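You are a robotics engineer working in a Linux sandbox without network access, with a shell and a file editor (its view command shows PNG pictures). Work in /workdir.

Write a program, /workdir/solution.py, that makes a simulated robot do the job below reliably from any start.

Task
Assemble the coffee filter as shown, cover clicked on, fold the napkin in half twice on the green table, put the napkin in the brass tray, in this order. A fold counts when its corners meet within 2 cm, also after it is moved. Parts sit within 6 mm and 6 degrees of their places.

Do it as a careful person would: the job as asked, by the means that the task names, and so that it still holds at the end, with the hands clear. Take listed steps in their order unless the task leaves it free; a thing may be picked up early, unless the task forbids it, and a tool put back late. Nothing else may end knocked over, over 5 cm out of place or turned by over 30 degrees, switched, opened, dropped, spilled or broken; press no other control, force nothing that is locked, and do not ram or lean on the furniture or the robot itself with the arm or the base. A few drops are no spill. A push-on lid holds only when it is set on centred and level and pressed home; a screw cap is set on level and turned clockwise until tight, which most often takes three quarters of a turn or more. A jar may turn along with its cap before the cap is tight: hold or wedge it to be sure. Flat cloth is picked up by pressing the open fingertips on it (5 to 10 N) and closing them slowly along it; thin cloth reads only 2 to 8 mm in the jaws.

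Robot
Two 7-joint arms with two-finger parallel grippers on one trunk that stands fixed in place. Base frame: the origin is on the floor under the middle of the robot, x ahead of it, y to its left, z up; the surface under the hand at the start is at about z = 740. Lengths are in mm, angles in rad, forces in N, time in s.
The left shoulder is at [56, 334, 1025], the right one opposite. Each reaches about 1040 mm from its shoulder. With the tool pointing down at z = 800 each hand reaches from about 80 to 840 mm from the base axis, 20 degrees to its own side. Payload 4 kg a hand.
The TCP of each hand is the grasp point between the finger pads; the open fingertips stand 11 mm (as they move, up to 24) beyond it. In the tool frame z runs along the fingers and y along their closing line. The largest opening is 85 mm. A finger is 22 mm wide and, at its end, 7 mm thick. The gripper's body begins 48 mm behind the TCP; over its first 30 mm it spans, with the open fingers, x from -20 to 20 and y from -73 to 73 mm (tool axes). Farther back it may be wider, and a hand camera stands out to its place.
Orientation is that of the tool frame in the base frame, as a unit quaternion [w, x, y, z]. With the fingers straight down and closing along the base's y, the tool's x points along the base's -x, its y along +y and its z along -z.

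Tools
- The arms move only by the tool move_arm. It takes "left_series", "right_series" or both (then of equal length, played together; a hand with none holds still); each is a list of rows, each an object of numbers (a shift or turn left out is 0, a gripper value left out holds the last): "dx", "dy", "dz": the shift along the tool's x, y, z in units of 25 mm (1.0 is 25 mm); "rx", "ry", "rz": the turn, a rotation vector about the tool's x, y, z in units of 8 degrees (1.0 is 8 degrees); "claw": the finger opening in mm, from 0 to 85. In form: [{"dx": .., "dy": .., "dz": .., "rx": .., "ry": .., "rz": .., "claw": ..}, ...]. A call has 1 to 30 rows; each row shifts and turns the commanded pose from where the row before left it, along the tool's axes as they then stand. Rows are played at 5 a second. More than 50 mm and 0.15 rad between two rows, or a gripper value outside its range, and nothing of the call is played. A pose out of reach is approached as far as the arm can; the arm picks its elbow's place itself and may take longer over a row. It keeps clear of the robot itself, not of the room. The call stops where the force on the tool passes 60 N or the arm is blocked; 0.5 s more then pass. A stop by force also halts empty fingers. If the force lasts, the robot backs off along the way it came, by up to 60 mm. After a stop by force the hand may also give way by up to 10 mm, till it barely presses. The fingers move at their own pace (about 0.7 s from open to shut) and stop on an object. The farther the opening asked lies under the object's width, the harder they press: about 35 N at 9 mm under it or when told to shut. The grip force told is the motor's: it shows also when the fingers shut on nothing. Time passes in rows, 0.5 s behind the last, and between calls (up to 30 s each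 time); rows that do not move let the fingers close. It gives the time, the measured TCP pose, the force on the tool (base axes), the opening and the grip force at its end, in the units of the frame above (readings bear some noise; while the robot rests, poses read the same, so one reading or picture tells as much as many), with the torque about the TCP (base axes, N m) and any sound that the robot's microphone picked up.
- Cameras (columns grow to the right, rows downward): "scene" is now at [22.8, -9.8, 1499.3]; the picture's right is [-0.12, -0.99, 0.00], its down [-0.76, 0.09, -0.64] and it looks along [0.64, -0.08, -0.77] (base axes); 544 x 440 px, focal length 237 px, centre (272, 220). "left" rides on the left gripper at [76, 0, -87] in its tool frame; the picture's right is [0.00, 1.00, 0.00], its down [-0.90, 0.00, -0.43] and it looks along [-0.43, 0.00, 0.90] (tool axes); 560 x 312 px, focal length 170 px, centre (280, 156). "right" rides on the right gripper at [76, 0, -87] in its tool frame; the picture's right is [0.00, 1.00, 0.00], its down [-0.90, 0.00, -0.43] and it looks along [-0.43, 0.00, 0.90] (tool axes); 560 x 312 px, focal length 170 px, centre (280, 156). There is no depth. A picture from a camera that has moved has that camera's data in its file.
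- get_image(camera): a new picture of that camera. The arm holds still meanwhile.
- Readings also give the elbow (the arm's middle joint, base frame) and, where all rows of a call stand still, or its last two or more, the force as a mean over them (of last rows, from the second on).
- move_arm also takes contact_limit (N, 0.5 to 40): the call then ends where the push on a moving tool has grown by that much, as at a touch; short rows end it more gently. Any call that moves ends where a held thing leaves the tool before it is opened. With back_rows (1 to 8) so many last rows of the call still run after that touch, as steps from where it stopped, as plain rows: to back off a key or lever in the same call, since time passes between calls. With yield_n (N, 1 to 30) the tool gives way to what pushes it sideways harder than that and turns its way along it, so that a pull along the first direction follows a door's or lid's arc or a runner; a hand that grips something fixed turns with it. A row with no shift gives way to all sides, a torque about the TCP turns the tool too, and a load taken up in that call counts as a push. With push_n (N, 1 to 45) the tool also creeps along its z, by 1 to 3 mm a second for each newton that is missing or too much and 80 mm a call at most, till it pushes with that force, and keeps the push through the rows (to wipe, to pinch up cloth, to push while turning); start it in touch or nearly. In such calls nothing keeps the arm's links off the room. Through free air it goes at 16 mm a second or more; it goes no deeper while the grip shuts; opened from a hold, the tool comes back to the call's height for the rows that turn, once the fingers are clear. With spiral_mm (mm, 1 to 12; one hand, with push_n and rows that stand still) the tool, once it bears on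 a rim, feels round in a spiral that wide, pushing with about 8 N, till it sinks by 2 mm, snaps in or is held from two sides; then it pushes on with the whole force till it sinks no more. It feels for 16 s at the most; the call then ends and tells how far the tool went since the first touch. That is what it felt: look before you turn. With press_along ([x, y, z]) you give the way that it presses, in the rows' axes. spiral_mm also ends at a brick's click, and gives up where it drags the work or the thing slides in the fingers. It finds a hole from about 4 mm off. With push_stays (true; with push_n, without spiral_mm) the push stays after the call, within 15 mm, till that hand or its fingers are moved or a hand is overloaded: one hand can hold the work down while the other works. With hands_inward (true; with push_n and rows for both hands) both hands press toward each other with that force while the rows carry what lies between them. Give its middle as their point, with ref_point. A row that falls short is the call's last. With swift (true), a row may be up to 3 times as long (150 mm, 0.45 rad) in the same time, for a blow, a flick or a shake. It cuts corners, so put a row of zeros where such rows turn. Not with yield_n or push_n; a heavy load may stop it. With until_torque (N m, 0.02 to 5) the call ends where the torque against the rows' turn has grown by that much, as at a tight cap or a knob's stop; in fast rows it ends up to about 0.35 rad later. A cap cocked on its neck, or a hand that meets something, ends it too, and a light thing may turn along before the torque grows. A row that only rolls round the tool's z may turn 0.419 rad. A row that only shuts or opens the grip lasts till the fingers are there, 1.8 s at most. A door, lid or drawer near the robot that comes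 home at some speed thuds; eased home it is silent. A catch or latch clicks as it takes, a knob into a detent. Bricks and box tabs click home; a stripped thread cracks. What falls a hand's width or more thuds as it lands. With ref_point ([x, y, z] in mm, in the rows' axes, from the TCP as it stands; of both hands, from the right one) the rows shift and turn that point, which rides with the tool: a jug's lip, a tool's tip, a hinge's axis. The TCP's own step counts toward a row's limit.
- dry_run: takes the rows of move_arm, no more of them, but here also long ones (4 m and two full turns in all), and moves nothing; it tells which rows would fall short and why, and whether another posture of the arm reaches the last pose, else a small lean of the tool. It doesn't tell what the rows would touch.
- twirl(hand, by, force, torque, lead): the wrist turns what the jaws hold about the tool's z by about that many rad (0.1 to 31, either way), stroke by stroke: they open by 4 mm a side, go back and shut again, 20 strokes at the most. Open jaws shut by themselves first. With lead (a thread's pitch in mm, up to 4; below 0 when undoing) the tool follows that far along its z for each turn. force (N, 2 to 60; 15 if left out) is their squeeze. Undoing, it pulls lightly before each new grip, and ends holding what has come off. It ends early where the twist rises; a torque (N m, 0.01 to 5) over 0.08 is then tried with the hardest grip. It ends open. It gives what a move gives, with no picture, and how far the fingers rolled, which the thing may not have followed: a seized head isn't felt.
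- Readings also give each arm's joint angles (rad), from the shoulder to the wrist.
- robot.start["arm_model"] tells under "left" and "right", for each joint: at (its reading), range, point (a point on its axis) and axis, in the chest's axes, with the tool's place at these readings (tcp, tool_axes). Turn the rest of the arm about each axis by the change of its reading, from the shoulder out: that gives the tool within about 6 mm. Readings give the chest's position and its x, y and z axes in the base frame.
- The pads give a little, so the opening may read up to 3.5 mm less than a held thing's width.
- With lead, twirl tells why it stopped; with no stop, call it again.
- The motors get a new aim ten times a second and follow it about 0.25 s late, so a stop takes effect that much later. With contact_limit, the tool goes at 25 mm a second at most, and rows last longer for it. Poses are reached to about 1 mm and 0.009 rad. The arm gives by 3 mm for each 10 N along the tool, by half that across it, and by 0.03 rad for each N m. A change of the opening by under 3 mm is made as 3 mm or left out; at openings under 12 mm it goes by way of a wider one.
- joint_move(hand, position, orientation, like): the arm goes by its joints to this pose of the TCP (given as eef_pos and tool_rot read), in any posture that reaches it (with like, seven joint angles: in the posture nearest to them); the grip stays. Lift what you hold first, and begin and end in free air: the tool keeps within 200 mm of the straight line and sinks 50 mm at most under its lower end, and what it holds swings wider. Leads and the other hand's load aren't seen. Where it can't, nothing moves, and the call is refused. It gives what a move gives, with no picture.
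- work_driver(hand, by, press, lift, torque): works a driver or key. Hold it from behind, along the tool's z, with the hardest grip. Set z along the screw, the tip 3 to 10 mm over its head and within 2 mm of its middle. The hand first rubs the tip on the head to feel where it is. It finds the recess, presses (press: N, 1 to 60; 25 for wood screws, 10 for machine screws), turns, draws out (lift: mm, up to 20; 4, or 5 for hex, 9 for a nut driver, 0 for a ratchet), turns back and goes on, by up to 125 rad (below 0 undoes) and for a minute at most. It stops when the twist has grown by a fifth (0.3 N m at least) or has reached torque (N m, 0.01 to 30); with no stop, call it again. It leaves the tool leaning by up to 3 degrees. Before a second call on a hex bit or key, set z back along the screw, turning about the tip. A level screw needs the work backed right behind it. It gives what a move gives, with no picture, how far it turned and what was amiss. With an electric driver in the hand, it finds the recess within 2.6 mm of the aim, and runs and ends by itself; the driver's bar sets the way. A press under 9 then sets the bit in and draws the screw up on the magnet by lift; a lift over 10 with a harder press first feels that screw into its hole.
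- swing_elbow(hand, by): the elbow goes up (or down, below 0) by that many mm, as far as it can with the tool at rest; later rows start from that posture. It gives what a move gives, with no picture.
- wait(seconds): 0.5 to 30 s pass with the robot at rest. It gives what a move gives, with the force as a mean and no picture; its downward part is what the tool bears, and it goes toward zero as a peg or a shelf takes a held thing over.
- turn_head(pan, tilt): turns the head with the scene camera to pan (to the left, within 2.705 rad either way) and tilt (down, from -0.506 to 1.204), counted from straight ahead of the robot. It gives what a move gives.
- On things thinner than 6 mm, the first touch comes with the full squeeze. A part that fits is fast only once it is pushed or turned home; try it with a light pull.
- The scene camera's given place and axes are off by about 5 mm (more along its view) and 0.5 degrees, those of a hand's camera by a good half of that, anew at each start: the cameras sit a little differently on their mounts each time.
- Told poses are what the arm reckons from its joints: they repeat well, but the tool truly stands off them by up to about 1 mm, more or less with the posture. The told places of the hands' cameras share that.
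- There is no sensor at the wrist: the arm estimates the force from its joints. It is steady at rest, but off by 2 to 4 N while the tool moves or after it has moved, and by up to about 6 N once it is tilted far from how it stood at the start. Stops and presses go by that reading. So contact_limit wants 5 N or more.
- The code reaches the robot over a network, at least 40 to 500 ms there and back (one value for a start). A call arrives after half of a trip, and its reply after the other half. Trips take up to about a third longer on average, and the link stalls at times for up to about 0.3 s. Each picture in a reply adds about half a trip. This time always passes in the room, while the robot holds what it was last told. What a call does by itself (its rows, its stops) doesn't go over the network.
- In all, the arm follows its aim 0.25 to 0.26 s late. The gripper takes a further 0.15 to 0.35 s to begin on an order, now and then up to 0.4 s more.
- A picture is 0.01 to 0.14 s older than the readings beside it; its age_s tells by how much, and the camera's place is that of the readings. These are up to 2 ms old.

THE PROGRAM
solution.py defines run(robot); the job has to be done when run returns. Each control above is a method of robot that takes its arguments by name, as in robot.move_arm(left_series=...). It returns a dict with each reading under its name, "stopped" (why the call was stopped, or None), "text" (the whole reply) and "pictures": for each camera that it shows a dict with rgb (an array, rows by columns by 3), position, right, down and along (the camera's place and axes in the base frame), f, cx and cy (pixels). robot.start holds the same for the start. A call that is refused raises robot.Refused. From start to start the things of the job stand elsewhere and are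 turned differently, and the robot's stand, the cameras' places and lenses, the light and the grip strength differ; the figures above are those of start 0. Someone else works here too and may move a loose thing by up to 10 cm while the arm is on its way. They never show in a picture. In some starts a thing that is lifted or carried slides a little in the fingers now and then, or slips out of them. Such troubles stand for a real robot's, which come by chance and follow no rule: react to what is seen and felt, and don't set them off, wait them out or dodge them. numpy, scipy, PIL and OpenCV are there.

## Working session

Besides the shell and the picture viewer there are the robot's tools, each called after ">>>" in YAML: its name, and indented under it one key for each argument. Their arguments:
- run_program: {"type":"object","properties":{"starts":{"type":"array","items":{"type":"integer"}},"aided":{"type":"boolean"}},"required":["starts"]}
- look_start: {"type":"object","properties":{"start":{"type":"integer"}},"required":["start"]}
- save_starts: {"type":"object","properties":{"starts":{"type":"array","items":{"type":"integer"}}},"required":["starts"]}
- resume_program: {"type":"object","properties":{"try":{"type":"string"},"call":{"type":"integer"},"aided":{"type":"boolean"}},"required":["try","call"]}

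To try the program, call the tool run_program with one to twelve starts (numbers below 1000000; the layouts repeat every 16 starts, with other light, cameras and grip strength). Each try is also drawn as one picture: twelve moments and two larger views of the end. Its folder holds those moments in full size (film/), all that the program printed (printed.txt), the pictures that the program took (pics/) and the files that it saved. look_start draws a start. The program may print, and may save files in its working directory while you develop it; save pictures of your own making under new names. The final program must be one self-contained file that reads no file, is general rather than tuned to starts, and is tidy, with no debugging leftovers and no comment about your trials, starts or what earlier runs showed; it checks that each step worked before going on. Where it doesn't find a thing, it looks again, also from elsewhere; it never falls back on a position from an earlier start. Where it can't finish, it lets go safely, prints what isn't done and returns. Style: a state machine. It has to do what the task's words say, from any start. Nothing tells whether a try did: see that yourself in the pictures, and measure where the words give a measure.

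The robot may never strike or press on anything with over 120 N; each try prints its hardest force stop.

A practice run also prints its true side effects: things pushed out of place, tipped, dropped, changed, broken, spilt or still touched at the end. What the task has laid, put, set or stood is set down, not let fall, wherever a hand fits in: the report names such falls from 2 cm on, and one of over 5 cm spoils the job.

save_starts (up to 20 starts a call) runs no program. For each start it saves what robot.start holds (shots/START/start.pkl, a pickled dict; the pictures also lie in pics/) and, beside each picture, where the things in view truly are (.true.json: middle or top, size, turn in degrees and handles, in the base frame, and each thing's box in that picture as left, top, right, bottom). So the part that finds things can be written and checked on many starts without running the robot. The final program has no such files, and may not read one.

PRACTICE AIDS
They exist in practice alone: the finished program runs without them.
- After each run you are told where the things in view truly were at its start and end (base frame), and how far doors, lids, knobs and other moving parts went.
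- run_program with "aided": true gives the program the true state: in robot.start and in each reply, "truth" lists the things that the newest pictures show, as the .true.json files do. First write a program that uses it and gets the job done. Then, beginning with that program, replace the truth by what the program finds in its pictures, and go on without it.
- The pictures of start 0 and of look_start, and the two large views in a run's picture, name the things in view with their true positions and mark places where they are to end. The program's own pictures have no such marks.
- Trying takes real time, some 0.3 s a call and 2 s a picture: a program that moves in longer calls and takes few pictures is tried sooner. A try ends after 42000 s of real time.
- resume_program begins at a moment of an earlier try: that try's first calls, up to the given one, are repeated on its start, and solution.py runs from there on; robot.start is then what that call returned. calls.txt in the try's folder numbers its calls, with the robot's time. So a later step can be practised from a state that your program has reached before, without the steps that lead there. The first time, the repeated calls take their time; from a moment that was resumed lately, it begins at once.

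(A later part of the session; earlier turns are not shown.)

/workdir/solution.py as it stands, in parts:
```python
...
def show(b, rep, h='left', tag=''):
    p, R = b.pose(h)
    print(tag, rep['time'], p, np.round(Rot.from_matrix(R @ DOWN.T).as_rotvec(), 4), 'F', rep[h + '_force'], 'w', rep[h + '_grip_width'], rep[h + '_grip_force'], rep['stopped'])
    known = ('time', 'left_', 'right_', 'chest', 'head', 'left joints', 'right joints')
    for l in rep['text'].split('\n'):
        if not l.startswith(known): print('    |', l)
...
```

```bash
cd /workdir; cat > dev/lib1.py <<'E'
import numpy as np, cv2, pickle, time
from scipy.spatial.transform import Rotation as Rot

def quat_R(q):
    return Rot.from_quat([q[1], q[2], q[3], q[0]]).as_matrix()
def R_quat(R):
    x, y, z, w = Rot.from_matrix(R).as_quat(); return [float(v) for v in (w, x, y, z)]
DOWN = np.diag([-1., 1., -1.])
CAM = np.array([76., 0, -87])
def rv(v): return Rot.from_rotvec(np.array(v, float)).as_matrix()
def down(yaw=0., pitch=0., roll=0.):
    return rv([0, 0, yaw]) @ rv([0, -pitch, 0]) @ rv([roll, 0, 0]) @ DOWN
def tip(w): return 11 + 57.15 * (np.cos(np.arcsin(w / 114.3 - 0.092)) - 0.759)
rad = np.radians
def unit(v): return np.array(v, float) / np.linalg.norm(v)
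KNOWN = ('time', 'left_', 'right_', 'chest', 'head')

class Bot:
    def __init__(s, robot):
        s.r = robot; s.last = robot.start; s.truth = {}; s.n = 0
        s.note(robot.start)
        s.cmd = {h: s.pose(h) for h in ('left', 'right')}
    def note(s, rep):
        if 'left_eef_pos' in rep: s.last = rep
        for t in rep.get('truth') or []: s.truth[t['name']] = t
        return rep
    def pose(s, h):
        return np.array(s.last[h + '_eef_pos'], float), quat_R(s.last[h + '_tool_rot'])
    def path(s, h, way, step=40., turn=0.13):
        p, R = s.cmd[h]; out = []
        for w in way:
            p1 = np.array(w[0], float); R1 = R if len(w) < 2 or w[1] is None else w[1]
            r = Rot.from_matrix(R.T @ R1).as_rotvec()
            n = max(1, int(np.ceil(max(np.linalg.norm(p1 - p) / step, np.linalg.norm(r) / turn))))
            for i in range(1, n + 1):
                out.append((p + (p1 - p) * i / n, R @ rv(r * i / n), w[2] if len(w) > 2 else None))
            p, R = p1, R1
        return out
    def rows(s, h, poses):
        p, R = s.cmd[h]; rows = []
        for p1, R1, claw in poses:
            t = R.T @ (p1 - p) / 25.; r = Rot.from_matrix(R.T @ R1).as_rotvec() / rad(8)
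            row = dict(zip(('dx', 'dy', 'dz', 'rx', 'ry', 'rz'), map(float, [*t, *r])))
            if claw is not None: row['claw'] = float(claw)
            rows.append(row); p, R = p1, R1
        return rows
    def play(s, paths, tag='', **kw):
        n = max(map(len, paths.values()))
        paths = {h: list(v) + [v[-1]] * (n - len(v)) for h, v in paths.items()}
        for i in range(0, n, 30):
            part = {h: v[i:i + 30] for h, v in paths.items()}
            rep = s.note(s.r.move_arm(**{h + '_series': s.rows(h, v) for h, v in part.items()}, **kw)); s.n += 1
            for h, v in part.items():
                s.cmd[h] = v[-1][:2]
                if rep['stopped']:
                    k = int(np.argmin([np.linalg.norm(q[0] - s.pose(h)[0]) for q in v]))
                    s.cmd[h] = (s.pose(h)[0], v[k][1])
            if rep['stopped']: break
        s.show(rep, paths, tag)
        return rep
    def show(s, rep, hands, tag=''):
        for h in hands:
            p, R = s.pose(h)
            print(f"#{s.n} {rep['time']} {tag} {h} at {p} err {np.round(p - s.cmd[h][0], 1)} {np.round(np.degrees(Rot.from_matrix(R @ s.cmd[h][1].T).magnitude()), 1)}deg F {rep[h + '_force']} w {rep[h + '_grip_width']} g {rep[h + '_grip_force']}")
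        for l in rep['text'].split('\n'):
            if not l.startswith(KNOWN): print('    |', l[:260])
    def go(s, h, p, R=None, claw=None, step=40., tag='go', **kw):
        return s.play({h: s.path(h, [(p, R, claw)], step)}, tag, **kw)
    def claw(s, h, ws, tag='claw', **kw):
        return s.play({h: [(*s.cmd[h], w) for w in ws]}, tag, **kw)
    def pic(s, cam, name):
        rep = s.note(s.r.get_image(camera=cam)); p = rep['pictures'][cam]; s.n += 1
        pickle.dump(dict(pic=p, truth=dict(s.truth), last={k: v for k, v in s.last.items() if k not in ('pictures', 'left', 'right', 'scene')}), open(name + '.pkl', 'wb'))
        cv2.imwrite(name + '.png', p['rgb'][..., ::-1]); return p
    def nap(s):
        t = s.truth['napkin']; print('   NAP', {k: v for k, v in t.items() if k not in ('name', 'corners')})
    def corners(s):
        c = np.array(s.truth['napkin']['own_corners']); m = c.mean(0)
        f = lambda a, b: c[np.argmax((c - m) @ [a, b, 0])]
        return dict(nl=f(-1, 1), nr=f(-1, -1), fl=f(1, 1), fr=f(1, -1))
E
cat > dev/e3.py <<'E'
def run(robot):
    b = Bot(robot); C = b.corners(); b.nap()
    var = {530: 0, 480: 1, 528: 2}[int(robot.start['left_eef_pos'][0])]
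    u = unit(C['fr'] - C['nr']); v = unit(C['nl'] - C['nr']); a = np.arctan2(u[1], u[0])
    if var == 0: yaw, g, w0 = a, C['nr'] + 12 * u + 25 * v, 40
    if var == 1: yaw, g, w0 = a + rad(90), C['nr'] + 12 * u + 15 * v, 40
    if var == 2: yaw, g, w0 = a, C['nr'] + 25 * u + 35 * v, 60
    R = down(yaw); z0 = 741 + tip(w0)
    # observer
    Ro = down(rad(-90), rad(35))
    cam = np.array([g[0] + 60, g[1] + 260, 850])
    b.play({'left': b.path('left', [([cam[0], cam[1], 960], down(rad(-90))), (cam - Ro @ CAM + [0, 0, 20], Ro)]),
            'right': b.path('right', [([g[0], g[1], 900], R, w0), ([g[0], g[1], z0 + 12], R, w0)])}, 'to')
    b.pic('right', 'a0')
    b.go('right', [g[0], g[1], z0 - 10], step=2, contact_limit=5, tag='touch')
    b.claw('right', [w0] * 4 + list(np.arange(w0 - 4, 11, -4)) + [0] * 5, push_n=8, tag='pinch')
    b.pic('right', 'a1'); b.pic('left', 'a2'); b.nap()
    b.go('right', b.cmd['right'][0] + [0, 0, 40] + 10 * u, step=10, tag='lift')
    b.pic('right', 'a3'); b.pic('left', 'a4'); b.nap()
    b.go('right', b.cmd['right'][0] + [0, 0, 50] + 60 * u + 30 * v, step=15, tag='lift')
    b.pic('right', 'a5'); b.pic('left', 'a6'); b.nap()
    b.go('right', b.cmd['right'][0] + [0, 0, -80] + 80 * u + 50 * v, step=15, tag='lay')
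    b.pic('left', 'a7'); b.nap()
    b.claw('right', [30] * 3)
    b.go('right', b.cmd['right'][0] + [0, 0, 80], step=15, tag='up')
    b.pic('right', 'a8'); b.pic('left', 'a9'); b.nap()
E
cat > dev/sheet.py <<'E'
import sys, cv2, numpy as np
# usage: sheet.py out cols scale crop(x0,y0,x1,y1|-) files...
out, cols, sc, crop = sys.argv[1], int(sys.argv[2]), float(sys.argv[3]), sys.argv[4]
ims = []
for f in sys.argv[5:]:
    im = cv2.imread(f)
    if im is None: continue
    if im.shape[0] == 312:
        if crop != '-':
            x0, y0, x1, y1 = map(int, crop.split(',')); im = im[y0:y1, x0:x1]
        im = im[::-1, ::-1]
    im = cv2.resize(im, None, fx=sc, fy=sc, interpolation=cv2.INTER_CUBIC)
    cv2.putText(im, '/'.join(f.split('/')[-2:])[:-4], (3, 14), 0, 0.45, (0, 255, 255), 1)
    ims.append(im)
H = max(i.shape[0] for i in ims); W = max(i.shape[1] for i in ims)
S = np.zeros((H * ((len(ims) + cols - 1) // cols), W * cols, 3), np.uint8)
for k, i in enumerate(ims): S[H * (k // cols):H * (k // cols) + i.shape[0], W * (k % cols):W * (k % cols) + i.shape[1]] = i
cv2.imwrite(out, S)
E
cat dev/lib1.py dev/e3.py > solution.py
```

```text
(no output)
```

>>> run_program:
  starts: [4,1,11]
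  aided: true

```text
start 4: the program ran to its end; ended at 30 s after 18 calls; force stops 0; side effects: none; picture: runs/004_start4/film.png
truly, at the start (base frame, mm): drip saucer middle [728.0, 240.0, 746.0], turned 15.0 degrees; filter pot middle [697.0, 350.0, 770.0], turned 158.0 degrees; coffee chamber middle [605.0, 407.0, 773.0], turned -55.0 degrees; plunger middle [426.0, 239.0, 756.0], turned 177.0 degrees; filter cover middle [528.0, 292.0, 752.0], turned -119.0 degrees; napkin middle [609.0, -9.0, 740.0], its own corners [[456.0, 189.0, 741.0], [415.0, -152.0, 741.0], [754.0, -199.0, 741.0], [794.0, 141.0, 741.0]], 100% lying open; green table top [712.0, 0.0, 740.0], turned -90.0 degrees; tray top [607.0, -335.0, 744.0], turned -88.0 degrees; brass tray middle [607.0, -335.0, 751.0], turned -88.0 degrees; leaflet middle [914.0, 213.0, 873.0], turned -94.0 degrees; coffee beaker middle [880.0, -250.0, 775.0], turned 90.0 degrees
truly, at the end (base frame, mm): drip saucer middle [728.0, 240.0, 746.0], turned 15.0 degrees; filter pot middle [697.0, 350.0, 770.0], turned 158.0 degrees; coffee chamber middle [605.0, 407.0, 773.0], turned -55.0 degrees; plunger middle [426.0, 239.0, 756.0], turned 177.0 degrees; filter cover middle [528.0, 292.0, 752.0], turned -119.0 degrees; napkin middle [614.0, -11.0, 741.0], its own corners [[453.0, 179.0, 741.0], [436.0, -164.0, 741.0], [762.0, -196.0, 741.0], [793.0, 146.0, 741.0]], 100% lying open; green table top [712.0, 0.0, 740.0], turned -90.0 degrees; tray top [607.0, -335.0, 744.0], turned -88.0 degrees; brass tray middle [607.0, -335.0, 751.0], turned -88.0 degrees; coffee beaker middle [880.0, -250.0, 775.0], turned 90.0 degrees; cooling bowl middle [870.0, -370.0, 759.0], turned 90.0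 degrees; leaflet middle [914.0, 213.0, 873.0], turned -94.0 degrees
094]
    | right joints allow a turn about the tool's z of: [6.283, -1.571]
#3 7.5 touch right at [ 430.  -129.1  763.5] err [0. 0. 0.] 0.3deg F [-0.6, 0.0, 2.6] w 40.0 g 0.2
    | right joints allow a turn about the tool's z of: [6.283, -1.571]
    | stopped in row 9 (right hand): the force on the tool changed by as much as was asked; the commanded pose now lies on the row's line, as far along as the tool got
#4 14.3 pinch right at [ 430.5 -129.2  764.8] err [ 0.5 -0.1  1.3] 0.3deg F [0.4, -0.9, 7.6] w 0.0 g 17.3
    | right joints allow a turn about the tool's z of: [6.283, -1.571]
   NAP {'centre': [607.0, -11.0, 740.0], 'top_z': 742.0, 'own_corners': [[452.0, 185.0, 741.0], [418.0, -144.0, 740.0], [752.0, -201.0, 741.0], [792.0, 141.0, 741.0]], 'lies_open': 1.0}
#7 16.7 lift right at [ 433.2 -130.2  778.1] err [0. 0. 0.] 0.1deg F [-0.5, 0.5, -0.1] w 0.0 g 16.9
    | right joints allow a turn about the tool's z of: [6.283, -1.571]
    | stopped in row 3 (right hand): the held thing left the tool; the commanded pose is now the measured one
   NAP {'centre': [607.0, -11.0, 740.0], 'top_z': 742.0, 'own_corners': [[452.0, 185.0, 741.0], [418.0, -153.0, 741.0], [752.0, -201.0, 741.0], [792.0, 141.0, 741.0]], 'lies_open': 1.0}
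#10 20.0 lift right at [ 496.3 -108.9  828.1] err [ 0.1 -0.2  0. ] 0.1deg F [-0.5, -0.1, 0.4] w 0.0 g 16.9
    | right joints allow a turn about the tool's z of: [6.283, -1.396]
   NAP {'centre': [607.0, -11.0, 740.0], 'top_z': 742.0, 'own_corners': [[452.0, 185.0, 741.0], [418.0, -153.0, 741.0], [752.0, -201.0, 741.0], [792.0, 141.0, 741.0]], 'lies_open': 1.0}
#13 23.7 lay right at [584.5 -68.2 764.2] err [ 3.1  1.8 16.1] 0.6deg F [-6.7, -2.6, 26.0] w 0.0 g 16.9
    | right joints allow a turn about the tool's z of: [6.283, -1.047]
   NAP {'centre': [615.0, -9.0, 741.0], 'top_z': 756.0, 'own_corners': [[454.0, 182.0, 741.0], [441.0, -155.0, 741.0], [757.0, -197.0, 741.0], [794.0, 144.0, 741.0]], 'lies_open': 1.0}
#15 27.1 claw right at [584.6 -68.2 764.4] err [ 3.2  1.8 16.3] 0.6deg F [-1.3, 0.6, 0.9] w 29.9 g 0.0
    | right joints allow a turn about the tool's z of: [6.283, -1.047]
#16 29.2 up right at [582.  -70.5 827.8] err [ 0.6 -0.5 -0.3] 0.2deg F [-1.3, 0.2, 0.9] w 29.9 g 0.0
    | right joints allow a turn about the tool's z of: [6.109, -1.047]
   NAP {'centre': [614.0, -11.0, 741.0], 'top_z': 750.0, 'own_corners': [[453.0, 179.0, 741.0], [436.0, -164.0, 741.0], [762.0, -196.0, 741.0], [793.0, 146.0, 741.0]], 'lies_open': 1.0}

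start 1: the program ran to its end; ended at 31 s after 18 calls; force stops 0; side effects: none; picture: runs/004_start1/film.png
truly, at the start (base frame, mm): drip saucer middle [499.0, 452.0, 746.0], turned -81.0 degrees; filter pot middle [516.0, 212.0, 770.0], turned 29.0 degrees; coffee chamber middle [422.0, 184.0, 773.0], turned 107.0 degrees; plunger middle [626.0, 241.0, 756.0], turned 11.0 degrees; filter cover middle [482.0, 338.0, 752.0], turned -74.0 degrees; napkin middle [467.0, -62.0, 740.0], its own corners [[297.0, 121.0, 741.0], [287.0, -222.0, 741.0], [628.0, -239.0, 741.0], [638.0, 104.0, 741.0]], 100% lying open; green table top [613.0, -50.0, 740.0], turned -90.0 degrees; tray top [539.0, -443.0, 744.0], turned -86.0 degrees; leaflet middle [793.0, 295.0, 873.0], turned -96.0 degrees
truly, at the end (base frame, mm): drip saucer middle [499.0, 452.0, 746.0], turned -81.0 degrees; filter pot middle [516.0, 212.0, 770.0], turned 29.0 degrees; coffee chamber middle [422.0, 184.0, 773.0], turned 107.0 degrees; filter cover middle [482.0, 338.0, 752.0], turned -74.0 degrees; napkin middle [468.0, -64.0, 742.0], its own corners [[289.0, 115.0, 741.0], [479.0, -125.0, 769.0], [607.0, -254.0, 741.0], [631.0, 89.0, 741.0]], 86% lying open; green table top [613.0, -50.0, 740.0], turned -90.0 degrees; tray top [539.0, -443.0, 744.0], turned -86.0 degrees; brass tray middle [539.0, -443.0, 751.0], turned -86.0 degrees; coffee beaker middle [780.0, -300.0, 775.0], turned 90.0 degrees; cooling bowl middle [770.0, -420.0, 759.0], turned 90.0 degrees
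 -0.2 -0.2] 0.1deg F [-1.7, 0.0, 1.4] w 40.0 g 0.1
    | left joints allow a turn about the tool's z of: [6.283, -2.094]
    | right joints allow a turn about the tool's z of: [6.283, -0.349]
#3 7.9 touch right at [ 299.5 -207.9  764. ] err [0. 0. 0.] 0.1deg F [-2.1, 0.3, 1.4] w 40.0 g 0.0
    | right joints allow a turn about the tool's z of: [6.283, -0.349]
    | stopped in row 8 (right hand): the force on the tool changed by as much as was asked; the commanded pose now lies on the row's line, as far along as the tool got
#4 17.8 pinch right at [ 300.3 -207.2  765.8] err [0.8 0.7 1.8] 0.2deg F [-0.3, 0.6, 7.9] w 2.5 g 4.0
    | right joints allow a turn about the tool's z of: [6.283, -0.349]
   NAP {'centre': [455.0, -70.0, 741.0], 'top_z': 755.0, 'own_corners': [[293.0, 120.0, 741.0], [300.0, -220.0, 740.0], [606.0, -254.0, 741.0], [633.0, 89.0, 741.0]], 'lies_open': 1.0}
#7 20.3 lift right at [ 309.1 -208.6  802.5] err [-0.4 -0.2 -1.5] 0.2deg F [-0.8, 0.4, -2.3] w 2.5 g 3.5
    | right joints allow a turn about the tool's z of: [6.283, -0.349]
   NAP {'centre': [455.0, -72.0, 743.0], 'top_z': 792.0, 'own_corners': [[289.0, 115.0, 741.0], [309.0, -221.0, 778.0], [607.0, -254.0, 741.0], [631.0, 89.0, 741.0]], 'lies_open': 0.99}
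#10 22.9 lift right at [ 369.9 -181.   852.5] err [-0.4  0.4 -1.5] 0.2deg F [0.2, 1.0, -0.6] w 2.5 g 3.4
    | right joints allow a turn about the tool's z of: [6.283, -0.175]
   NAP {'centre': [460.0, -69.0, 749.0], 'top_z': 841.0, 'own_corners': [[289.0, 115.0, 741.0], [370.0, -194.0, 827.0], [607.0, -254.0, 741.0], [631.0, 89.0, 741.0]], 'lies_open': 0.9}
#13 26.2 lay right at [ 451.9 -135.3  772.2] err [ 0.3  0.1 -1.8] 0.2deg F [0.2, 0.0, 0.5] w 2.5 g 2.5
    | right joints allow a turn about the tool's z of: [6.283, 0.0]
   NAP {'centre': [467.0, -65.0, 742.0], 'top_z': 761.0, 'own_corners': [[289.0, 115.0, 741.0], [451.0, -148.0, 747.0], [607.0, -254.0, 741.0], [631.0, 89.0, 741.0]], 'lies_open': 0.86}
#15 28.3 claw right at [ 451.6 -135.6  772.5] err [-0.  -0.2 -1.5] 0.2deg F [0.3, 0.0, 0.5] w 30.5 g 0.1
    | right joints allow a turn about the tool's z of: [6.283, 0.0]
#16 30.2 up right at [ 451.8 -134.5  852.1] err [ 0.2  0.9 -1.9] 0.2deg F [-1.5, 1.1, -1.8] w 30.5 g 0.0
    | right joints allow a turn about the tool's z of: [6.283, 0.0]
   NAP {'centre': [468.0, -64.0, 742.0], 'top_z': 769.0, 'own_corners': [[289.0, 115.0, 741.0], [479.0, -125.0, 769.0], [607.0, -254.0, 741.0], [631.0, 89.0, 741.0]], 'lies_open': 0.86}

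start 11: the program ran to its end; ended at 28 s after 18 calls; force stops 0; side effects: none; picture: runs/004_start11/film.png
truly, at the start (base frame, mm): drip saucer middle [534.0, 221.0, 746.0], turned -116.0 degrees; filter pot middle [665.0, 299.0, 770.0], turned 151.0 degrees; coffee chamber middle [536.0, 412.0, 773.0], turned -111.0 degrees; plunger middle [376.0, 403.0, 756.0], turned 156.0 degrees; filter cover middle [481.0, 330.0, 752.0], turned 94.0 degrees; napkin middle [532.0, -63.0, 740.0], its own corners [[359.0, 118.0, 741.0], [355.0, -225.0, 741.0], [696.0, -237.0, 741.0], [701.0, 107.0, 741.0]], 100% lying open; green table top [662.0, -50.0, 740.0], turned -90.0 degrees; tray top [555.0, -387.0, 744.0], turned -105.0 degrees; leaflet middle [835.0, 66.0, 873.0], turned -86.0 degrees; brass tray middle [555.0, -387.0, 751.0], turned -105.0 degrees; coffee beaker middle [830.0, -300.0, 775.0], turned 90.0 degrees
truly, at the end (base frame, mm): drip saucer middle [534.0, 221.0, 746.0], turned -116.0 degrees; filter pot middle [665.0, 299.0, 770.0], turned 151.0 degrees; coffee chamber middle [536.0, 412.0, 773.0], turned -111.0 degrees; plunger middle [376.0, 403.0, 756.0], turned 156.0 degrees; filter cover middle [481.0, 330.0, 752.0], turned 94.0 degrees; napkin middle [543.0, -64.0, 743.0], its own corners [[337.0, 69.0, 741.0], [513.0, -128.0, 745.0], [690.0, -240.0, 741.0], [677.0, 104.0, 741.0]], 76% lying open; green table top [662.0, -50.0, 740.0], turned -90.0 degrees; tray top [555.0, -387.0, 744.0], turned -105.0 degrees; brass tray middle [555.0, -387.0, 751.0], turned -105.0 degrees; leaflet middle [835.0, 66.0, 873.0], turned -86.0 degrees; coffee beaker middle [830.0, -300.0, 775.0], turned 90.0 degrees; cooling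 bowl middle [820.0, -420.0, 759.0], turned 90.0 degrees
[-1.1, -2.0, -0.1] w 60.5 g 0.0
    | left joints allow a turn about the tool's z of: [6.283, -2.094]
    | right joints allow a turn about the tool's z of: [6.283, -1.571]
#3 7.0 touch right at [ 380.7 -190.6  760.2] err [0. 0. 0.] 0.3deg F [-0.8, -1.9, 1.7] w 60.5 g 0.1
    | right joints allow a turn about the tool's z of: [6.283, -1.571]
    | stopped in row 8 (right hand): the force on the tool changed by as much as was asked; the commanded pose now lies on the row's line, as far along as the tool got
#4 17.0 pinch right at [ 381.7 -191.1  765.6] err [ 1.  -0.5  5.4] 0.2deg F [0.2, -1.7, 9.1] w 2.5 g 3.1
    | right joints allow a turn about the tool's z of: [6.283, -1.571]
   NAP {'centre': [520.0, -78.0, 741.0], 'top_z': 761.0, 'own_corners': [[336.0, 87.0, 741.0], [360.0, -196.0, 740.0], [686.0, -245.0, 741.0], [678.0, 98.0, 741.0]], 'lies_open': 0.97}
#7 19.1 lift right at [ 391.  -191.5  802.4] err [ 0.3 -0.5  2.2] 0.1deg F [-0.3, -1.8, -1.3] w 2.5 g 2.7
    | right joints allow a turn about the tool's z of: [6.283, -1.571]
   NAP {'centre': [521.0, -78.0, 744.0], 'top_z': 794.0, 'own_corners': [[336.0, 87.0, 741.0], [375.0, -197.0, 765.0], [688.0, -245.0, 741.0], [678.0, 98.0, 741.0]], 'lies_open': 0.96}
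#10 21.3 lift right at [ 450.5 -163.4  851.3] err [-0.5 -0.3  1.1] 0.3deg F [-1.1, -2.7, -0.9] w 2.5 g 2.8
    | right joints allow a turn about the tool's z of: [6.283, -1.396]
   NAP {'centre': [530.0, -76.0, 752.0], 'top_z': 843.0, 'own_corners': [[337.0, 79.0, 751.0], [435.0, -169.0, 814.0], [690.0, -245.0, 741.0], [677.0, 99.0, 741.0]], 'lies_open': 0.86}
#13 24.1 lay right at [ 531.3 -115.8  771.2] err [-0.2  0.1  1. ] 0.3deg F [-1.8, -1.8, 0.7] w 2.5 g 3.0
    | right joints allow a turn about the tool's z of: [6.283, -1.222]
   NAP {'centre': [543.0, -69.0, 743.0], 'top_z': 771.0, 'own_corners': [[338.0, 66.0, 745.0], [515.0, -128.0, 742.0], [690.0, -245.0, 741.0], [677.0, 99.0, 741.0]], 'lies_open': 0.76}
#15 26.0 claw right at [ 531.1 -116.   771.4] err [-0.4 -0.1  1.2] 0.2deg F [-1.7, -2.3, 0.3] w 30.4 g 0.1
    | right joints allow a turn about the tool's z of: [6.283, -1.222]
#16 27.8 up right at [ 532.1 -116.2  851.2] err [ 0.6 -0.3  1. ] 0.2deg F [-1.1, -0.8, -2.0] w 30.4 g 0.1
    | right joints allow a turn about the tool's z of: [6.283, -1.222]
   NAP {'centre': [543.0, -64.0, 743.0], 'top_z': 772.0, 'own_corners': [[337.0, 69.0, 741.0], [513.0, -128.0, 745.0], [690.0, -240.0, 741.0], [677.0, 104.0, 741.0]], 'lies_open': 0.76}
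```

```bash
cd /workdir; ls runs; for d in runs/00[456]*; do echo $d; cat $d/printed.txt | cut -c1-260; done
```

```text
002_start4
003_start4
004_start1
004_start11
004_start4
runs/004_start1
   NAP {'centre': [467.0, -62.0, 740.0], 'top_z': 742.0, 'own_corners': [[297.0, 121.0, 741.0], [287.0, -222.0, 741.0], [628.0, -239.0, 741.0], [638.0, 104.0, 741.0]], 'lies_open': 1.0}
#1 5.1 to left at [359.4 -60.1 842.1] err [-0.  -0.3 -0.2] 0.3deg F [-1.8, 0.2, -1.6] w 85.2 g 0.0
#1 5.1 to right at [ 298.9 -207.8  775.6] err [-0.5 -0.2 -0.2] 0.1deg F [-1.7, 0.0, 1.4] w 40.0 g 0.1
    | left joints allow a turn about the tool's z of: [6.283, -2.094]
    | right joints allow a turn about the tool's z of: [6.283, -0.349]
#3 7.9 touch right at [ 299.5 -207.9  764. ] err [0. 0. 0.] 0.1deg F [-2.1, 0.3, 1.4] w 40.0 g 0.0
    | right joints allow a turn about the tool's z of: [6.283, -0.349]
    | stopped in row 8 (right hand): the force on the tool changed by as much as was asked; the commanded pose now lies on the row's line, as far along as the tool got
#4 17.8 pinch right at [ 300.3 -207.2  765.8] err [0.8 0.7 1.8] 0.2deg F [-0.3, 0.6, 7.9] w 2.5 g 4.0
    | right joints allow a turn about the tool's z of: [6.283, -0.349]
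   NAP {'centre': [455.0, -70.0, 741.0], 'top_z': 755.0, 'own_corners': [[293.0, 120.0, 741.0], [300.0, -220.0, 740.0], [606.0, -254.0, 741.0], [633.0, 89.0, 741.0]], 'lies_open': 1.0}
#7 20.3 lift right at [ 309.1 -208.6  802.5] err [-0.4 -0.2 -1.5] 0.2deg F [-0.8, 0.4, -2.3] w 2.5 g 3.5
    | right joints allow a turn about the tool's z of: [6.283, -0.349]
   NAP {'centre': [455.0, -72.0, 743.0], 'top_z': 792.0, 'own_corners': [[289.0, 115.0, 741.0], [309.0, -221.0, 778.0], [607.0, -254.0, 741.0], [631.0, 89.0, 741.0]], 'lies_open': 0.99}
#10 22.9 lift right at [ 369.9 -181.   852.5] err [-0.4  0.4 -1.5] 0.2deg F [0.2, 1.0, -0.6] w 2.5 g 3.4
    | right joints allow a turn about the tool's z of: [6.283, -0.175]
   NAP {'centre': [460.0, -69.0, 749.0], 'top_z': 841.0, 'own_corners': [[289.0, 115.0, 741.0], [370.0, -194.0, 827.0], [607.0, -254.0, 741.0], [631.0, 89.0, 741.0]], 'lies_open': 0.9}
#13 26.2 lay right at [ 451.9 -135.3  772.2] err [ 0.3  0.1 -1.8] 0.2deg F [0.2, 0.0, 0.5] w 2.5 g 2.5
    | right joints allow a turn about the tool's z of: [6.283, 0.0]
   NAP {'centre': [467.0, -65.0, 742.0], 'top_z': 761.0, 'own_corners': [[289.0, 115.0, 741.0], [451.0, -148.0, 747.0], [607.0, -254.0, 741.0], [631.0, 89.0, 741.0]], 'lies_open': 0.86}
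#15 28.3 claw right at [ 451.6 -135.6  772.5] err [-0.  -0.2 -1.5] 0.2deg F [0.3, 0.0, 0.5] w 30.5 g 0.1
    | right joints allow a turn about the tool's z of: [6.283, 0.0]
#16 30.2 up right at [ 451.8 -134.5  852.1] err [ 0.2  0.9 -1.9] 0.2deg F [-1.5, 1.1, -1.8] w 30.5 g 0.0
    | right joints allow a turn about the tool's z of: [6.283, 0.0]
   NAP {'centre': [468.0, -64.0, 742.0], 'top_z': 769.0, 'own_corners': [[289.0, 115.0, 741.0], [479.0, -125.0, 769.0], [607.0, -254.0, 741.0], [631.0, 89.0, 741.0]], 'lies_open': 0.86}
runs/004_start11
   NAP {'centre': [532.0, -63.0, 740.0], 'top_z': 742.0, 'own_corners': [[359.0, 118.0, 741.0], [355.0, -225.0, 741.0], [696.0, -237.0, 741.0], [701.0, 107.0, 741.0]], 'lies_open': 1.0}
#1 4.5 to left at [439.2 -43.6 841.5] err [-1.2 -0.6 -0.8] 0.3deg F [2.0, -0.7, -0.9] w 85.2 g 0.0
#1 4.5 to right at [ 380.8 -191.   772.2] err [ 0.4 -0.1  0.1] 0.3deg F [-1.1, -2.0, -0.1] w 60.5 g 0.0
    | left joints allow a turn about the tool's z of: [6.283, -2.094]
    | right joints allow a turn about the tool's z of: [6.283, -1.571]
#3 7.0 touch right at [ 380.7 -190.6  760.2] err [0. 0. 0.] 0.3deg F [-0.8, -1.9, 1.7] w 60.5 g 0.1
    | right joints allow a turn about the tool's z of: [6.283, -1.571]
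    | stopped in row 8 (right hand): the force on the tool changed by as much as was asked; the commanded pose now lies on the row's line, as far along as the tool got
#4 17.0 pinch right at [ 381.7 -191.1  765.6] err [ 1.  -0.5  5.4] 0.2deg F [0.2, -1.7, 9.1] w 2.5 g 3.1
    | right joints allow a turn about the tool's z of: [6.283, -1.571]
   NAP {'centre': [520.0, -78.0, 741.0], 'top_z': 761.0, 'own_corners': [[336.0, 87.0, 741.0], [360.0, -196.0, 740.0], [686.0, -245.0, 741.0], [678.0, 98.0, 741.0]], 'lies_open': 0.97}
#7 19.1 lift right at [ 391.  -191.5  802.4] err [ 0.3 -0.5  2.2] 0.1deg F [-0.3, -1.8, -1.3] w 2.5 g 2.7
    | right joints allow a turn about the tool's z of: [6.283, -1.571]
   NAP {'centre': [521.0, -78.0, 744.0], 'top_z': 794.0, 'own_corners': [[336.0, 87.0, 741.0], [375.0, -197.0, 765.0], [688.0, -245.0, 741.0], [678.0, 98.0, 741.0]], 'lies_open': 0.96}
#10 21.3 lift right at [ 450.5 -163.4  851.3] err [-0.5 -0.3  1.1] 0.3deg F [-1.1, -2.7, -0.9] w 2.5 g 2.8
    | right joints allow a turn about the tool's z of: [6.283, -1.396]
   NAP {'centre': [530.0, -76.0, 752.0], 'top_z': 843.0, 'own_corners': [[337.0, 79.0, 751.0], [435.0, -169.0, 814.0], [690.0, -245.0, 741.0], [677.0, 99.0, 741.0]], 'lies_open': 0.86}
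#13 24.1 lay right at [ 531.3 -115.8  771.2] err [-0.2  0.1  1. ] 0.3deg F [-1.8, -1.8, 0.7] w 2.5 g 3.0
    | right joints allow a turn about the tool's z of: [6.283, -1.222]
   NAP {'centre': [543.0, -69.0, 743.0], 'top_z': 771.0, 'own_corners': [[338.0, 66.0, 745.0], [515.0, -128.0, 742.0], [690.0, -245.0, 741.0], [677.0, 99.0, 741.0]], 'lies_open': 0.76}
#15 26.0 claw right at [ 531.1 -116.   771.4] err [-0.4 -0.1  1.2] 0.2deg F [-1.7, -2.3, 0.3] w 30.4 g 0.1
    | right joints allow a turn about the tool's z of: [6.283, -1.222]
#16 27.8 up right at [ 532.1 -116.2  851.2] err [ 0.6 -0.3  1. ] 0.2deg F [-1.1, -0.8, -2.0] w 30.4 g 0.1
    | right joints allow a turn about the tool's z of: [6.283, -1.222]
   NAP {'centre': [543.0, -64.0, 743.0], 'top_z': 772.0, 'own_corners': [[337.0, 69.0, 741.0], [513.0, -128.0, 745.0], [690.0, -240.0, 741.0], [677.0, 104.0, 741.0]], 'lies_open': 0.76}
runs/004_start4
   NAP {'centre': [609.0, -9.0, 740.0], 'top_z': 742.0, 'own_corners': [[456.0, 189.0, 741.0], [415.0, -152.0, 741.0], [754.0, -199.0, 741.0], [794.0, 141.0, 741.0]], 'lies_open': 1.0}
#1 4.3 to left at [490.   18.7 843.3] err [ 0.1 -0.3  1. ] 0.3deg F [0.9, -0.2, 0.8] w 85.2 g 0.0
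#1 4.3 to right at [ 429.3 -129.3  776.1] err [-0.6 -0.5  0.3] 0.2deg F [-1.0, 0.4, 1.2] w 40.0 g 0.1
    | left joints allow a turn about the tool's z of: [5.934, -2.094]
    | right joints allow a turn about the tool's z of: [6.283, -1.571]
#3 7.5 touch right at [ 430.  -129.1  763.5] err [0. 0. 0.] 0.3deg F [-0.6, 0.0, 2.6] w 40.0 g 0.2
    | right joints allow a turn about the tool's z of: [6.283, -1.571]
    | stopped in row 9 (right hand): the force on the tool changed by as much as was asked; the commanded pose now lies on the row's line, as far along as the tool got
#4 14.3 pinch right at [ 430.5 -129.2  764.8] err [ 0.5 -0.1  1.3] 0.3deg F [0.4, -0.9, 7.6] w 0.0 g 17.3
    | right joints allow a turn about the tool's z of: [6.283, -1.571]
   NAP {'centre': [607.0, -11.0, 740.0], 'top_z': 742.0, 'own_corners': [[452.0, 185.0, 741.0], [418.0, -144.0, 740.0], [752.0, -201.0, 741.0], [792.0, 141.0, 741.0]], 'lies_open': 1.0}
#7 16.7 lift right at [ 433.2 -130.2  778.1] err [0. 0. 0.] 0.1deg F [-0.5, 0.5, -0.1] w 0.0 g 16.9
    | right joints allow a turn about the tool's z of: [6.283, -1.571]
    | stopped in row 3 (right hand): the held thing left the tool; the commanded pose is now the measured one
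   NAP {'centre': [607.0, -11.0, 740.0], 'top_z': 742.0, 'own_corners': [[452.0, 185.0, 741.0], [418.0, -153.0, 741.0], [752.0, -201.0, 741.0], [792.0, 141.0, 741.0]], 'lies_open': 1.0}
#10 20.0 lift right at [ 496.3 -108.9  828.1] err [ 0.1 -0.2  0. ] 0.1deg F [-0.5, -0.1, 0.4] w 0.0 g 16.9
    | right joints allow a turn about the tool's z of: [6.283, -1.396]
   NAP {'centre': [607.0, -11.0, 740.0], 'top_z': 742.0, 'own_corners': [[452.0, 185.0, 741.0], [418.0, -153.0, 741.0], [752.0, -201.0, 741.0], [792.0, 141.0, 741.0]], 'lies_open': 1.0}
#13 23.7 lay right at [584.5 -68.2 764.2] err [ 3.1  1.8 16.1] 0.6deg F [-6.7, -2.6, 26.0] w 0.0 g 16.9
    | right joints allow a turn about the tool's z of: [6.283, -1.047]
   NAP {'centre': [615.0, -9.0, 741.0], 'top_z': 756.0, 'own_corners': [[454.0, 182.0, 741.0], [441.0, -155.0, 741.0], [757.0, -197.0, 741.0], [794.0, 144.0, 741.0]], 'lies_open': 1.0}
#15 27.1 claw right at [584.6 -68.2 764.4] err [ 3.2  1.8 16.3] 0.6deg F [-1.3, 0.6, 0.9] w 29.9 g 0.0
    | right joints allow a turn about the tool's z of: [6.283, -1.047]
#16 29.2 up right at [582.  -70.5 827.8] err [ 0.6 -0.5 -0.3] 0.2deg F [-1.3, 0.2, 0.9] w 29.9 g 0.0
    | right joints allow a turn about the tool's z of: [6.109, -1.047]
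   NAP {'centre': [614.0, -11.0, 741.0], 'top_z': 750.0, 'own_corners': [[453.0, 179.0, 741.0], [436.0, -164.0, 741.0], [762.0, -196.0, 741.0], [793.0, 146.0, 741.0]], 'lies_open': 1.0}
```

```bash
cd /workdir
R=runs/004_start; python3 dev/sheet.py pics/v.png 5 1.3 130,40,430,280 ${R}1/a{0,2,4,6,9}.png ${R}1/a{1,3,5,7,8}.png ${R}11/a{0,2,4,6,9}.png ${R}11/a{1,3,5,7,8}.png
```

```text
(no output)
```

View /workdir/pics/v.png

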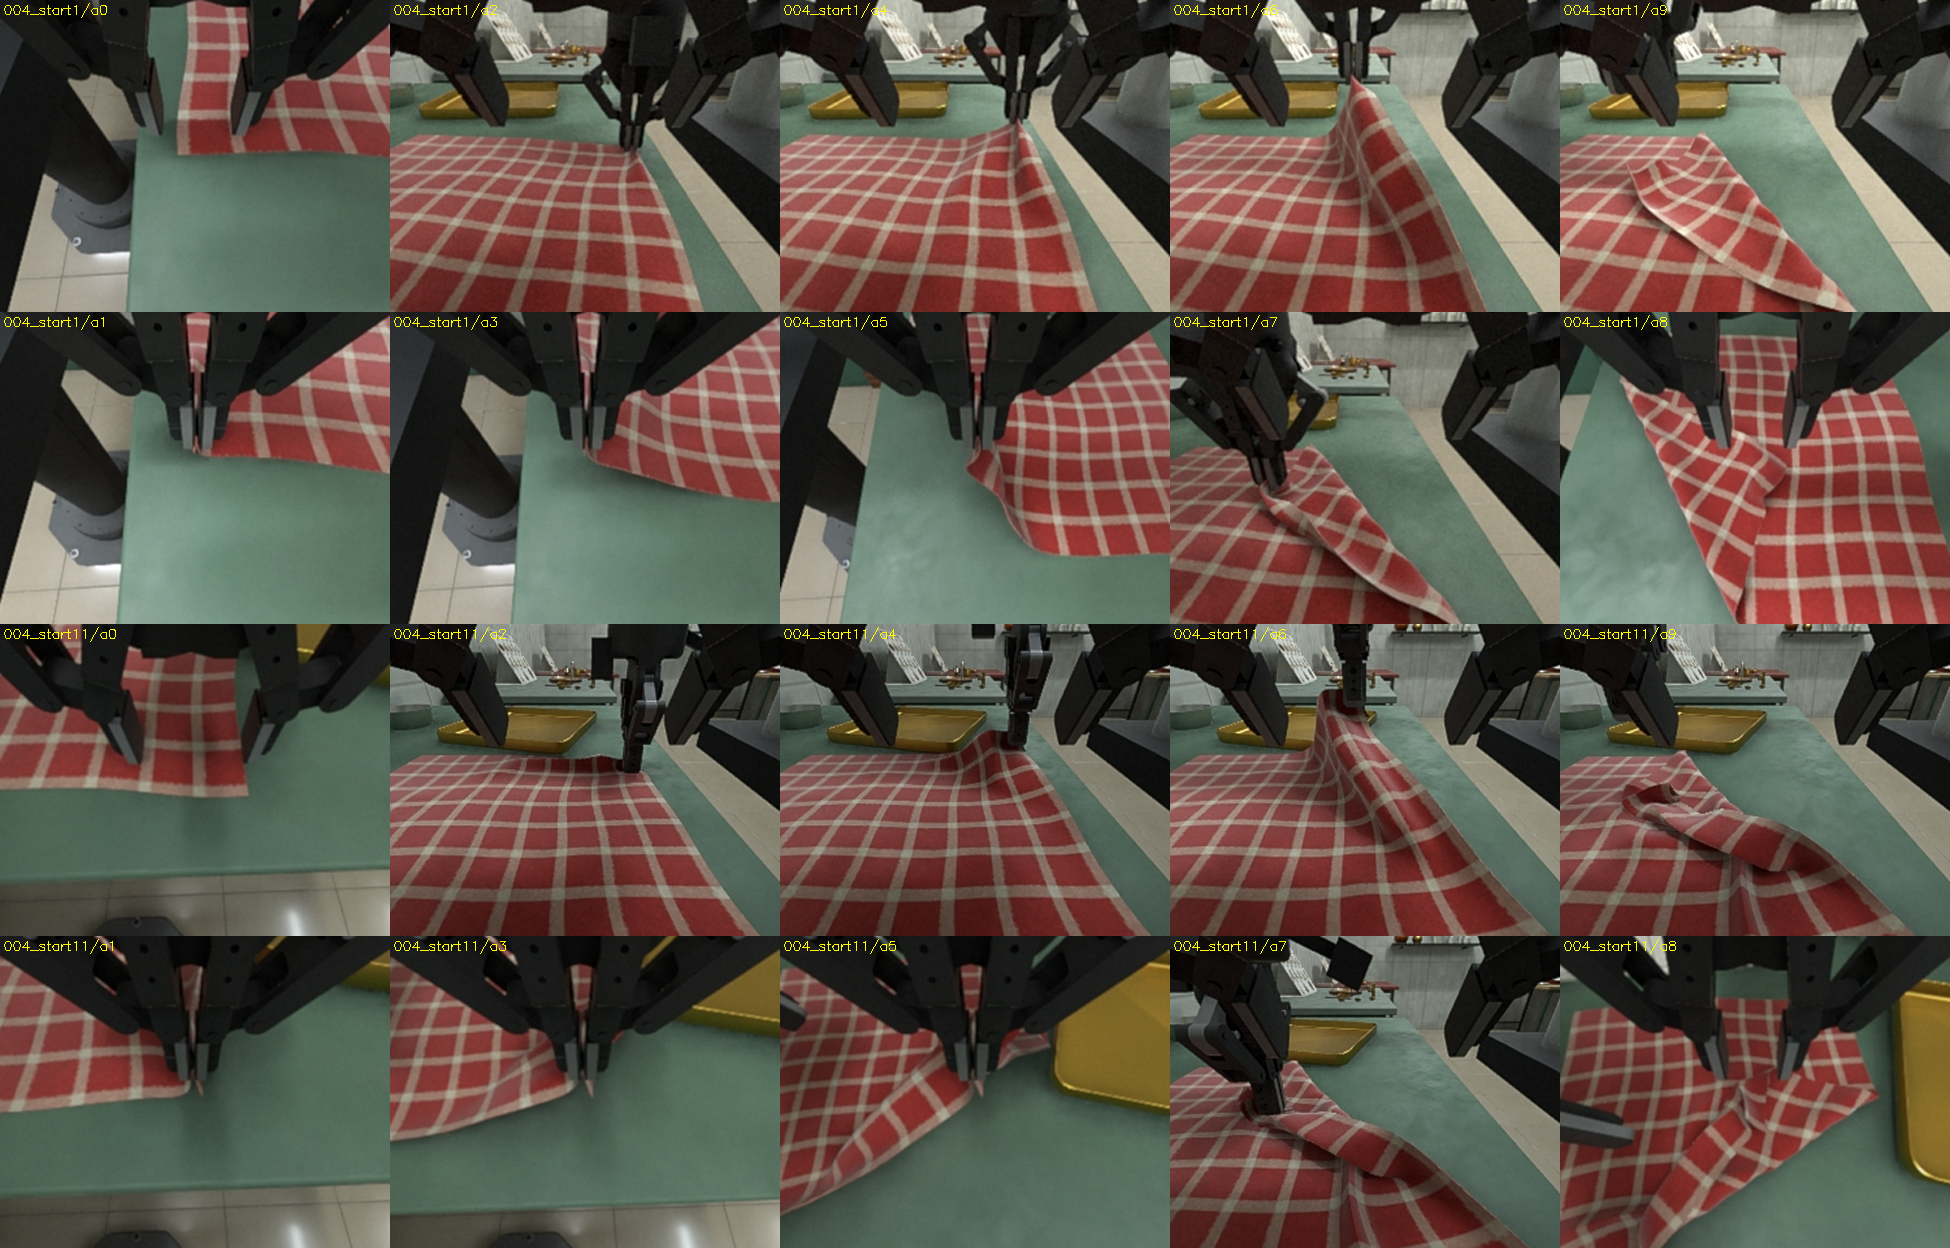

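```bash
cd /workdir; python3 - <<'E'
s=open('dev/lib1.py').read()
s=s.replace("KNOWN = (","_log = open('log.txt', 'w')\nsay = print\ndef print(*a): say(*a, file=_log, flush=True)\nKNOWN = (")
s=s.replace("'chest', 'head')","'chest', 'head', 'left joints', 'right joints')")
s=s.replace("print('    |', l[:260])","print('    |', l[:110])")
s=s.replace("""print('   NAP', {k: v for k, v in t.items() if k not in ('name', 'corners')})""","""c = np.array(t['own_corners']); print('   NAP', c.astype(int).tolist(), 'top', t['top_z'], 'open', t['lies_open'], {k: v for k, v in t.items() if k not in ('name', 'corners', 'own_corners', 'top_z', 'lies_open', 'centre')})""")
s=s.replace("""    def corners(s):
        c = np.array(s.truth['napkin']['own_corners']); m = c.mean(0)
        f = lambda a, b: c[np.argmax((c - m) @ [a, b, 0])]
        return dict(nl=f(-1, 1), nr=f(-1, -1), fl=f(1, 1), fr=f(1, -1))""","""    def corners(s):
        c = np.array(s.truth['napkin']['own_corners']); m = c.mean(0)
        if not hasattr(s, 'idx'):
            f = lambda a, b: np.argmax((c - m) @ [a, b, 0])
            s.idx = dict(nl=f(-1, 1), nr=f(-1, -1), fl=f(1, 1), fr=f(1, -1))
        return {k: c[i] for k, i in s.idx.items()}
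    def turn_path(s, h, p, yaw0, yaw1, claw=None):
        n = max(1, int(np.ceil(abs(yaw1 - yaw0) / 0.13)), int(np.ceil(np.linalg.norm(p - s.cmd[h][0]) / 40))); p0 = s.cmd[h][0]
        return [(p0 + (p - p0) * i / n, down(yaw0 + (yaw1 - yaw0) * i / n), claw) for i in range(1, n + 1)]""")
open('dev/lib1.py','w').write(s)
E
cat > dev/e4.py <<'E'
Z = np.array([0, 0, 1.])
def at(p, z): return np.array([p[0], p[1], z], float)
def pinch(b, spots, w0, push=8, step=5):
    z0 = 741 + tip(w0)
    b.play({h: b.path(h, [(at(p, z0 + 15), None, w0)]) + [(at(p, z0 + 7), b.cmd[h][1], w0), (at(p, z0 + 2), b.cmd[h][1], w0)] for h, p in spots.items()}, 'down')
    ws = [w0] * 5 + list(np.arange(w0 - step, 11, -step)) + [0] * 2
    rep = b.play({h: [(*b.cmd[h], w) for w in ws] for h in spots}, 'pinch', push_n=push)
    for h in spots: b.cmd[h] = (at(b.cmd[h][0], b.pose(h)[0][2] - 2), b.cmd[h][1])
    return rep
def arc(p0, p1, height, n=16):
    return [p0 + (p1 - p0) * (1 - np.cos(t)) / 2 + Z * height * np.sin(t) ** 1.3 for t in np.linspace(0, np.pi, n + 1)[1:].clip(0, np.pi - 1e-9)]
def gaps(b, tag):
    C = b.corners(); b.nap()
    say(tag, 'nl-fl', (C['nl'] - C['fl']).astype(int), 'nr-fr', (C['nr'] - C['fr']).astype(int), 'fr-fl', (C['fr'] - C['fl']).astype(int),
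        'max', int(max(np.linalg.norm(p - q) for p in C.values() for q in C.values())))
def fold1(b):
    C = b.corners(); b.nap()
    u = unit(C['fr'] + C['fl'] - C['nr'] - C['nl']); u[2] = 0; v = np.cross(Z, u); a = np.arctan2(u[1], u[0])
    IN, SIDE, W0 = 12, 16, 40
    g = dict(left=C['nl'] + IN * u - SIDE * v, right=C['nr'] + IN * u + SIDE * v)
    b.play({'left': b.turn_path('left', at(g['left'], 930), 0, a - rad(270), W0), 'right': b.turn_path('right', at(g['right'], 930), 0, a - rad(90), W0)}, 'to')
    pinch(b, g, W0)
    b.pic('left', 'a0'); b.pic('right', 'a1'); b.nap()
    drag = max(15, C['fr'][0] - 20 - 690)
    b.play({h: b.path(h, [(b.cmd[h][0] + Z * 12,), (b.cmd[h][0] + Z * 12 - u * drag,)], 15) for h in g}, 'drag')
    b.pic('scene', 'a2'); b.nap(); C = b.corners()
    FLAP = 30
    t = dict(left=C['fl'] - FLAP * u - SIDE * v, right=C['fr'] - FLAP * u + SIDE * v)
    P = {h: [(p, b.cmd[h][1], None) for p in arc(b.cmd[h][0], at(t[h], 780), 105)] for h in g}
    b.play({h: P[h][:9] for h in g}, 'up')
    b.pic('left', 'a3'); b.pic('right', 'a4'); b.nap()
    b.play({h: P[h][9:] for h in g}, 'over')
    b.pic('left', 'a5'); b.pic('right', 'a6'); b.nap()
    b.play({h: b.path(h, [(at(t[h], 772),)]) + [(at(t[h], 772), b.cmd[h][1], 30)] * 2 for h in g}, 'open')
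    b.pic('left', 'a7'); b.nap()
    b.play({h: b.path(h, [(at(t[h], 800),), (at(t[h], 900),)], 20) for h in g}, 'up')
    b.pic('left', 'a8'); b.pic('right', 'a9'); gaps(b, 'fold1')
    return a
def fold2(b, a):
    C = b.corners()
    v = unit(C['fl'] - C['fr']); v[2] = 0; u = np.cross(v, Z); a2 = np.arctan2(u[1], u[0])
    IN, W0 = 14, 44
    g = C['fr'] - 80 * u + IN * v
    b.play({'left': b.turn_path('left', np.array([450, 450, 1000.]), a - rad(270), a - rad(270)), 'right': b.turn_path('right', at(g, 900), a - rad(90), a2, W0)}, 'to')
    b.pic('right', 'b0')
    pinch(b, dict(right=g), W0)
    b.pic('right', 'b1'); b.nap(); h = 'right'
    b.play({h: b.path(h, [(b.cmd[h][0] + Z * 30 + v * 5,), (b.cmd[h][0] + Z * 35 - v * 30,)], 15)}, 'drag')
    b.pic('scene', 'b2'); b.nap(); C = b.corners()
    t = C['fl'] - 80 * u - 34 * v
    P = [(p, b.cmd[h][1], None) for p in arc(b.cmd[h][0], at(t, 785), 95)]
    b.play({h: P[:9]}, 'up'); b.pic(h, 'b3'); b.nap()
    b.play({h: P[9:]}, 'over'); b.pic(h, 'b4'); b.nap()
    b.play({h: b.path(h, [(at(t, 777),)]) + [(at(t, 777), b.cmd[h][1], 30)] * 2}, 'open')
    b.play({h: b.path(h, [(at(t, 805),), (at(t, 900),)], 20)}, 'up')
    b.pic(h, 'b5'); gaps(b, 'fold2')
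    return u, v, a2
def carry(b, u, v, a2):
    C = b.corners(); h = 'right'; W0 = 56
    g = C['fl'] - 80 * u - (165 - 20) * v
    b.go(h, at(g, 850), None, W0)
    b.pic(h, 'c0')
    pinch(b, dict(right=g), W0); b.pic(h, 'c1'); b.nap()
    T = b.truth['tray']; ty = rad((T['yaw'] + 45) % 90 - 45); tv = np.array([-np.sin(ty), np.cos(ty), 0]); c = np.array(T['top'])
    p = b.cmd[h][0]
    b.play({h: b.path(h, [(p + Z * 100 + v * 30,), (p + Z * 200 + v * 80,)], 20)}, 'lift'); b.pic('scene', 'c2'); b.nap()
    b.play({h: b.path(h, [(at(c + tv * 75, 965), down(ty))], 20)}, 'carry'); b.pic('scene', 'c3'); b.nap()
    b.play({h: b.path(h, [(at(c + tv * 75, 915),), (at(c + tv * 10, 865),), (at(c - tv * 50, 782),)], 15)}, 'lay'); b.pic(h, 'c4'); b.nap()
    b.claw(h, [35] * 2)
    b.go(h, b.cmd[h][0] + Z * 120, step=20); b.pic(h, 'c5'); gaps(b, 'tray')
def run(robot):
    b = Bot(robot)
    a = fold1(b); carry(b, *fold2(b, a))
E
cat dev/lib1.py dev/e4.py > solution.py
```

```text
(no output)
```

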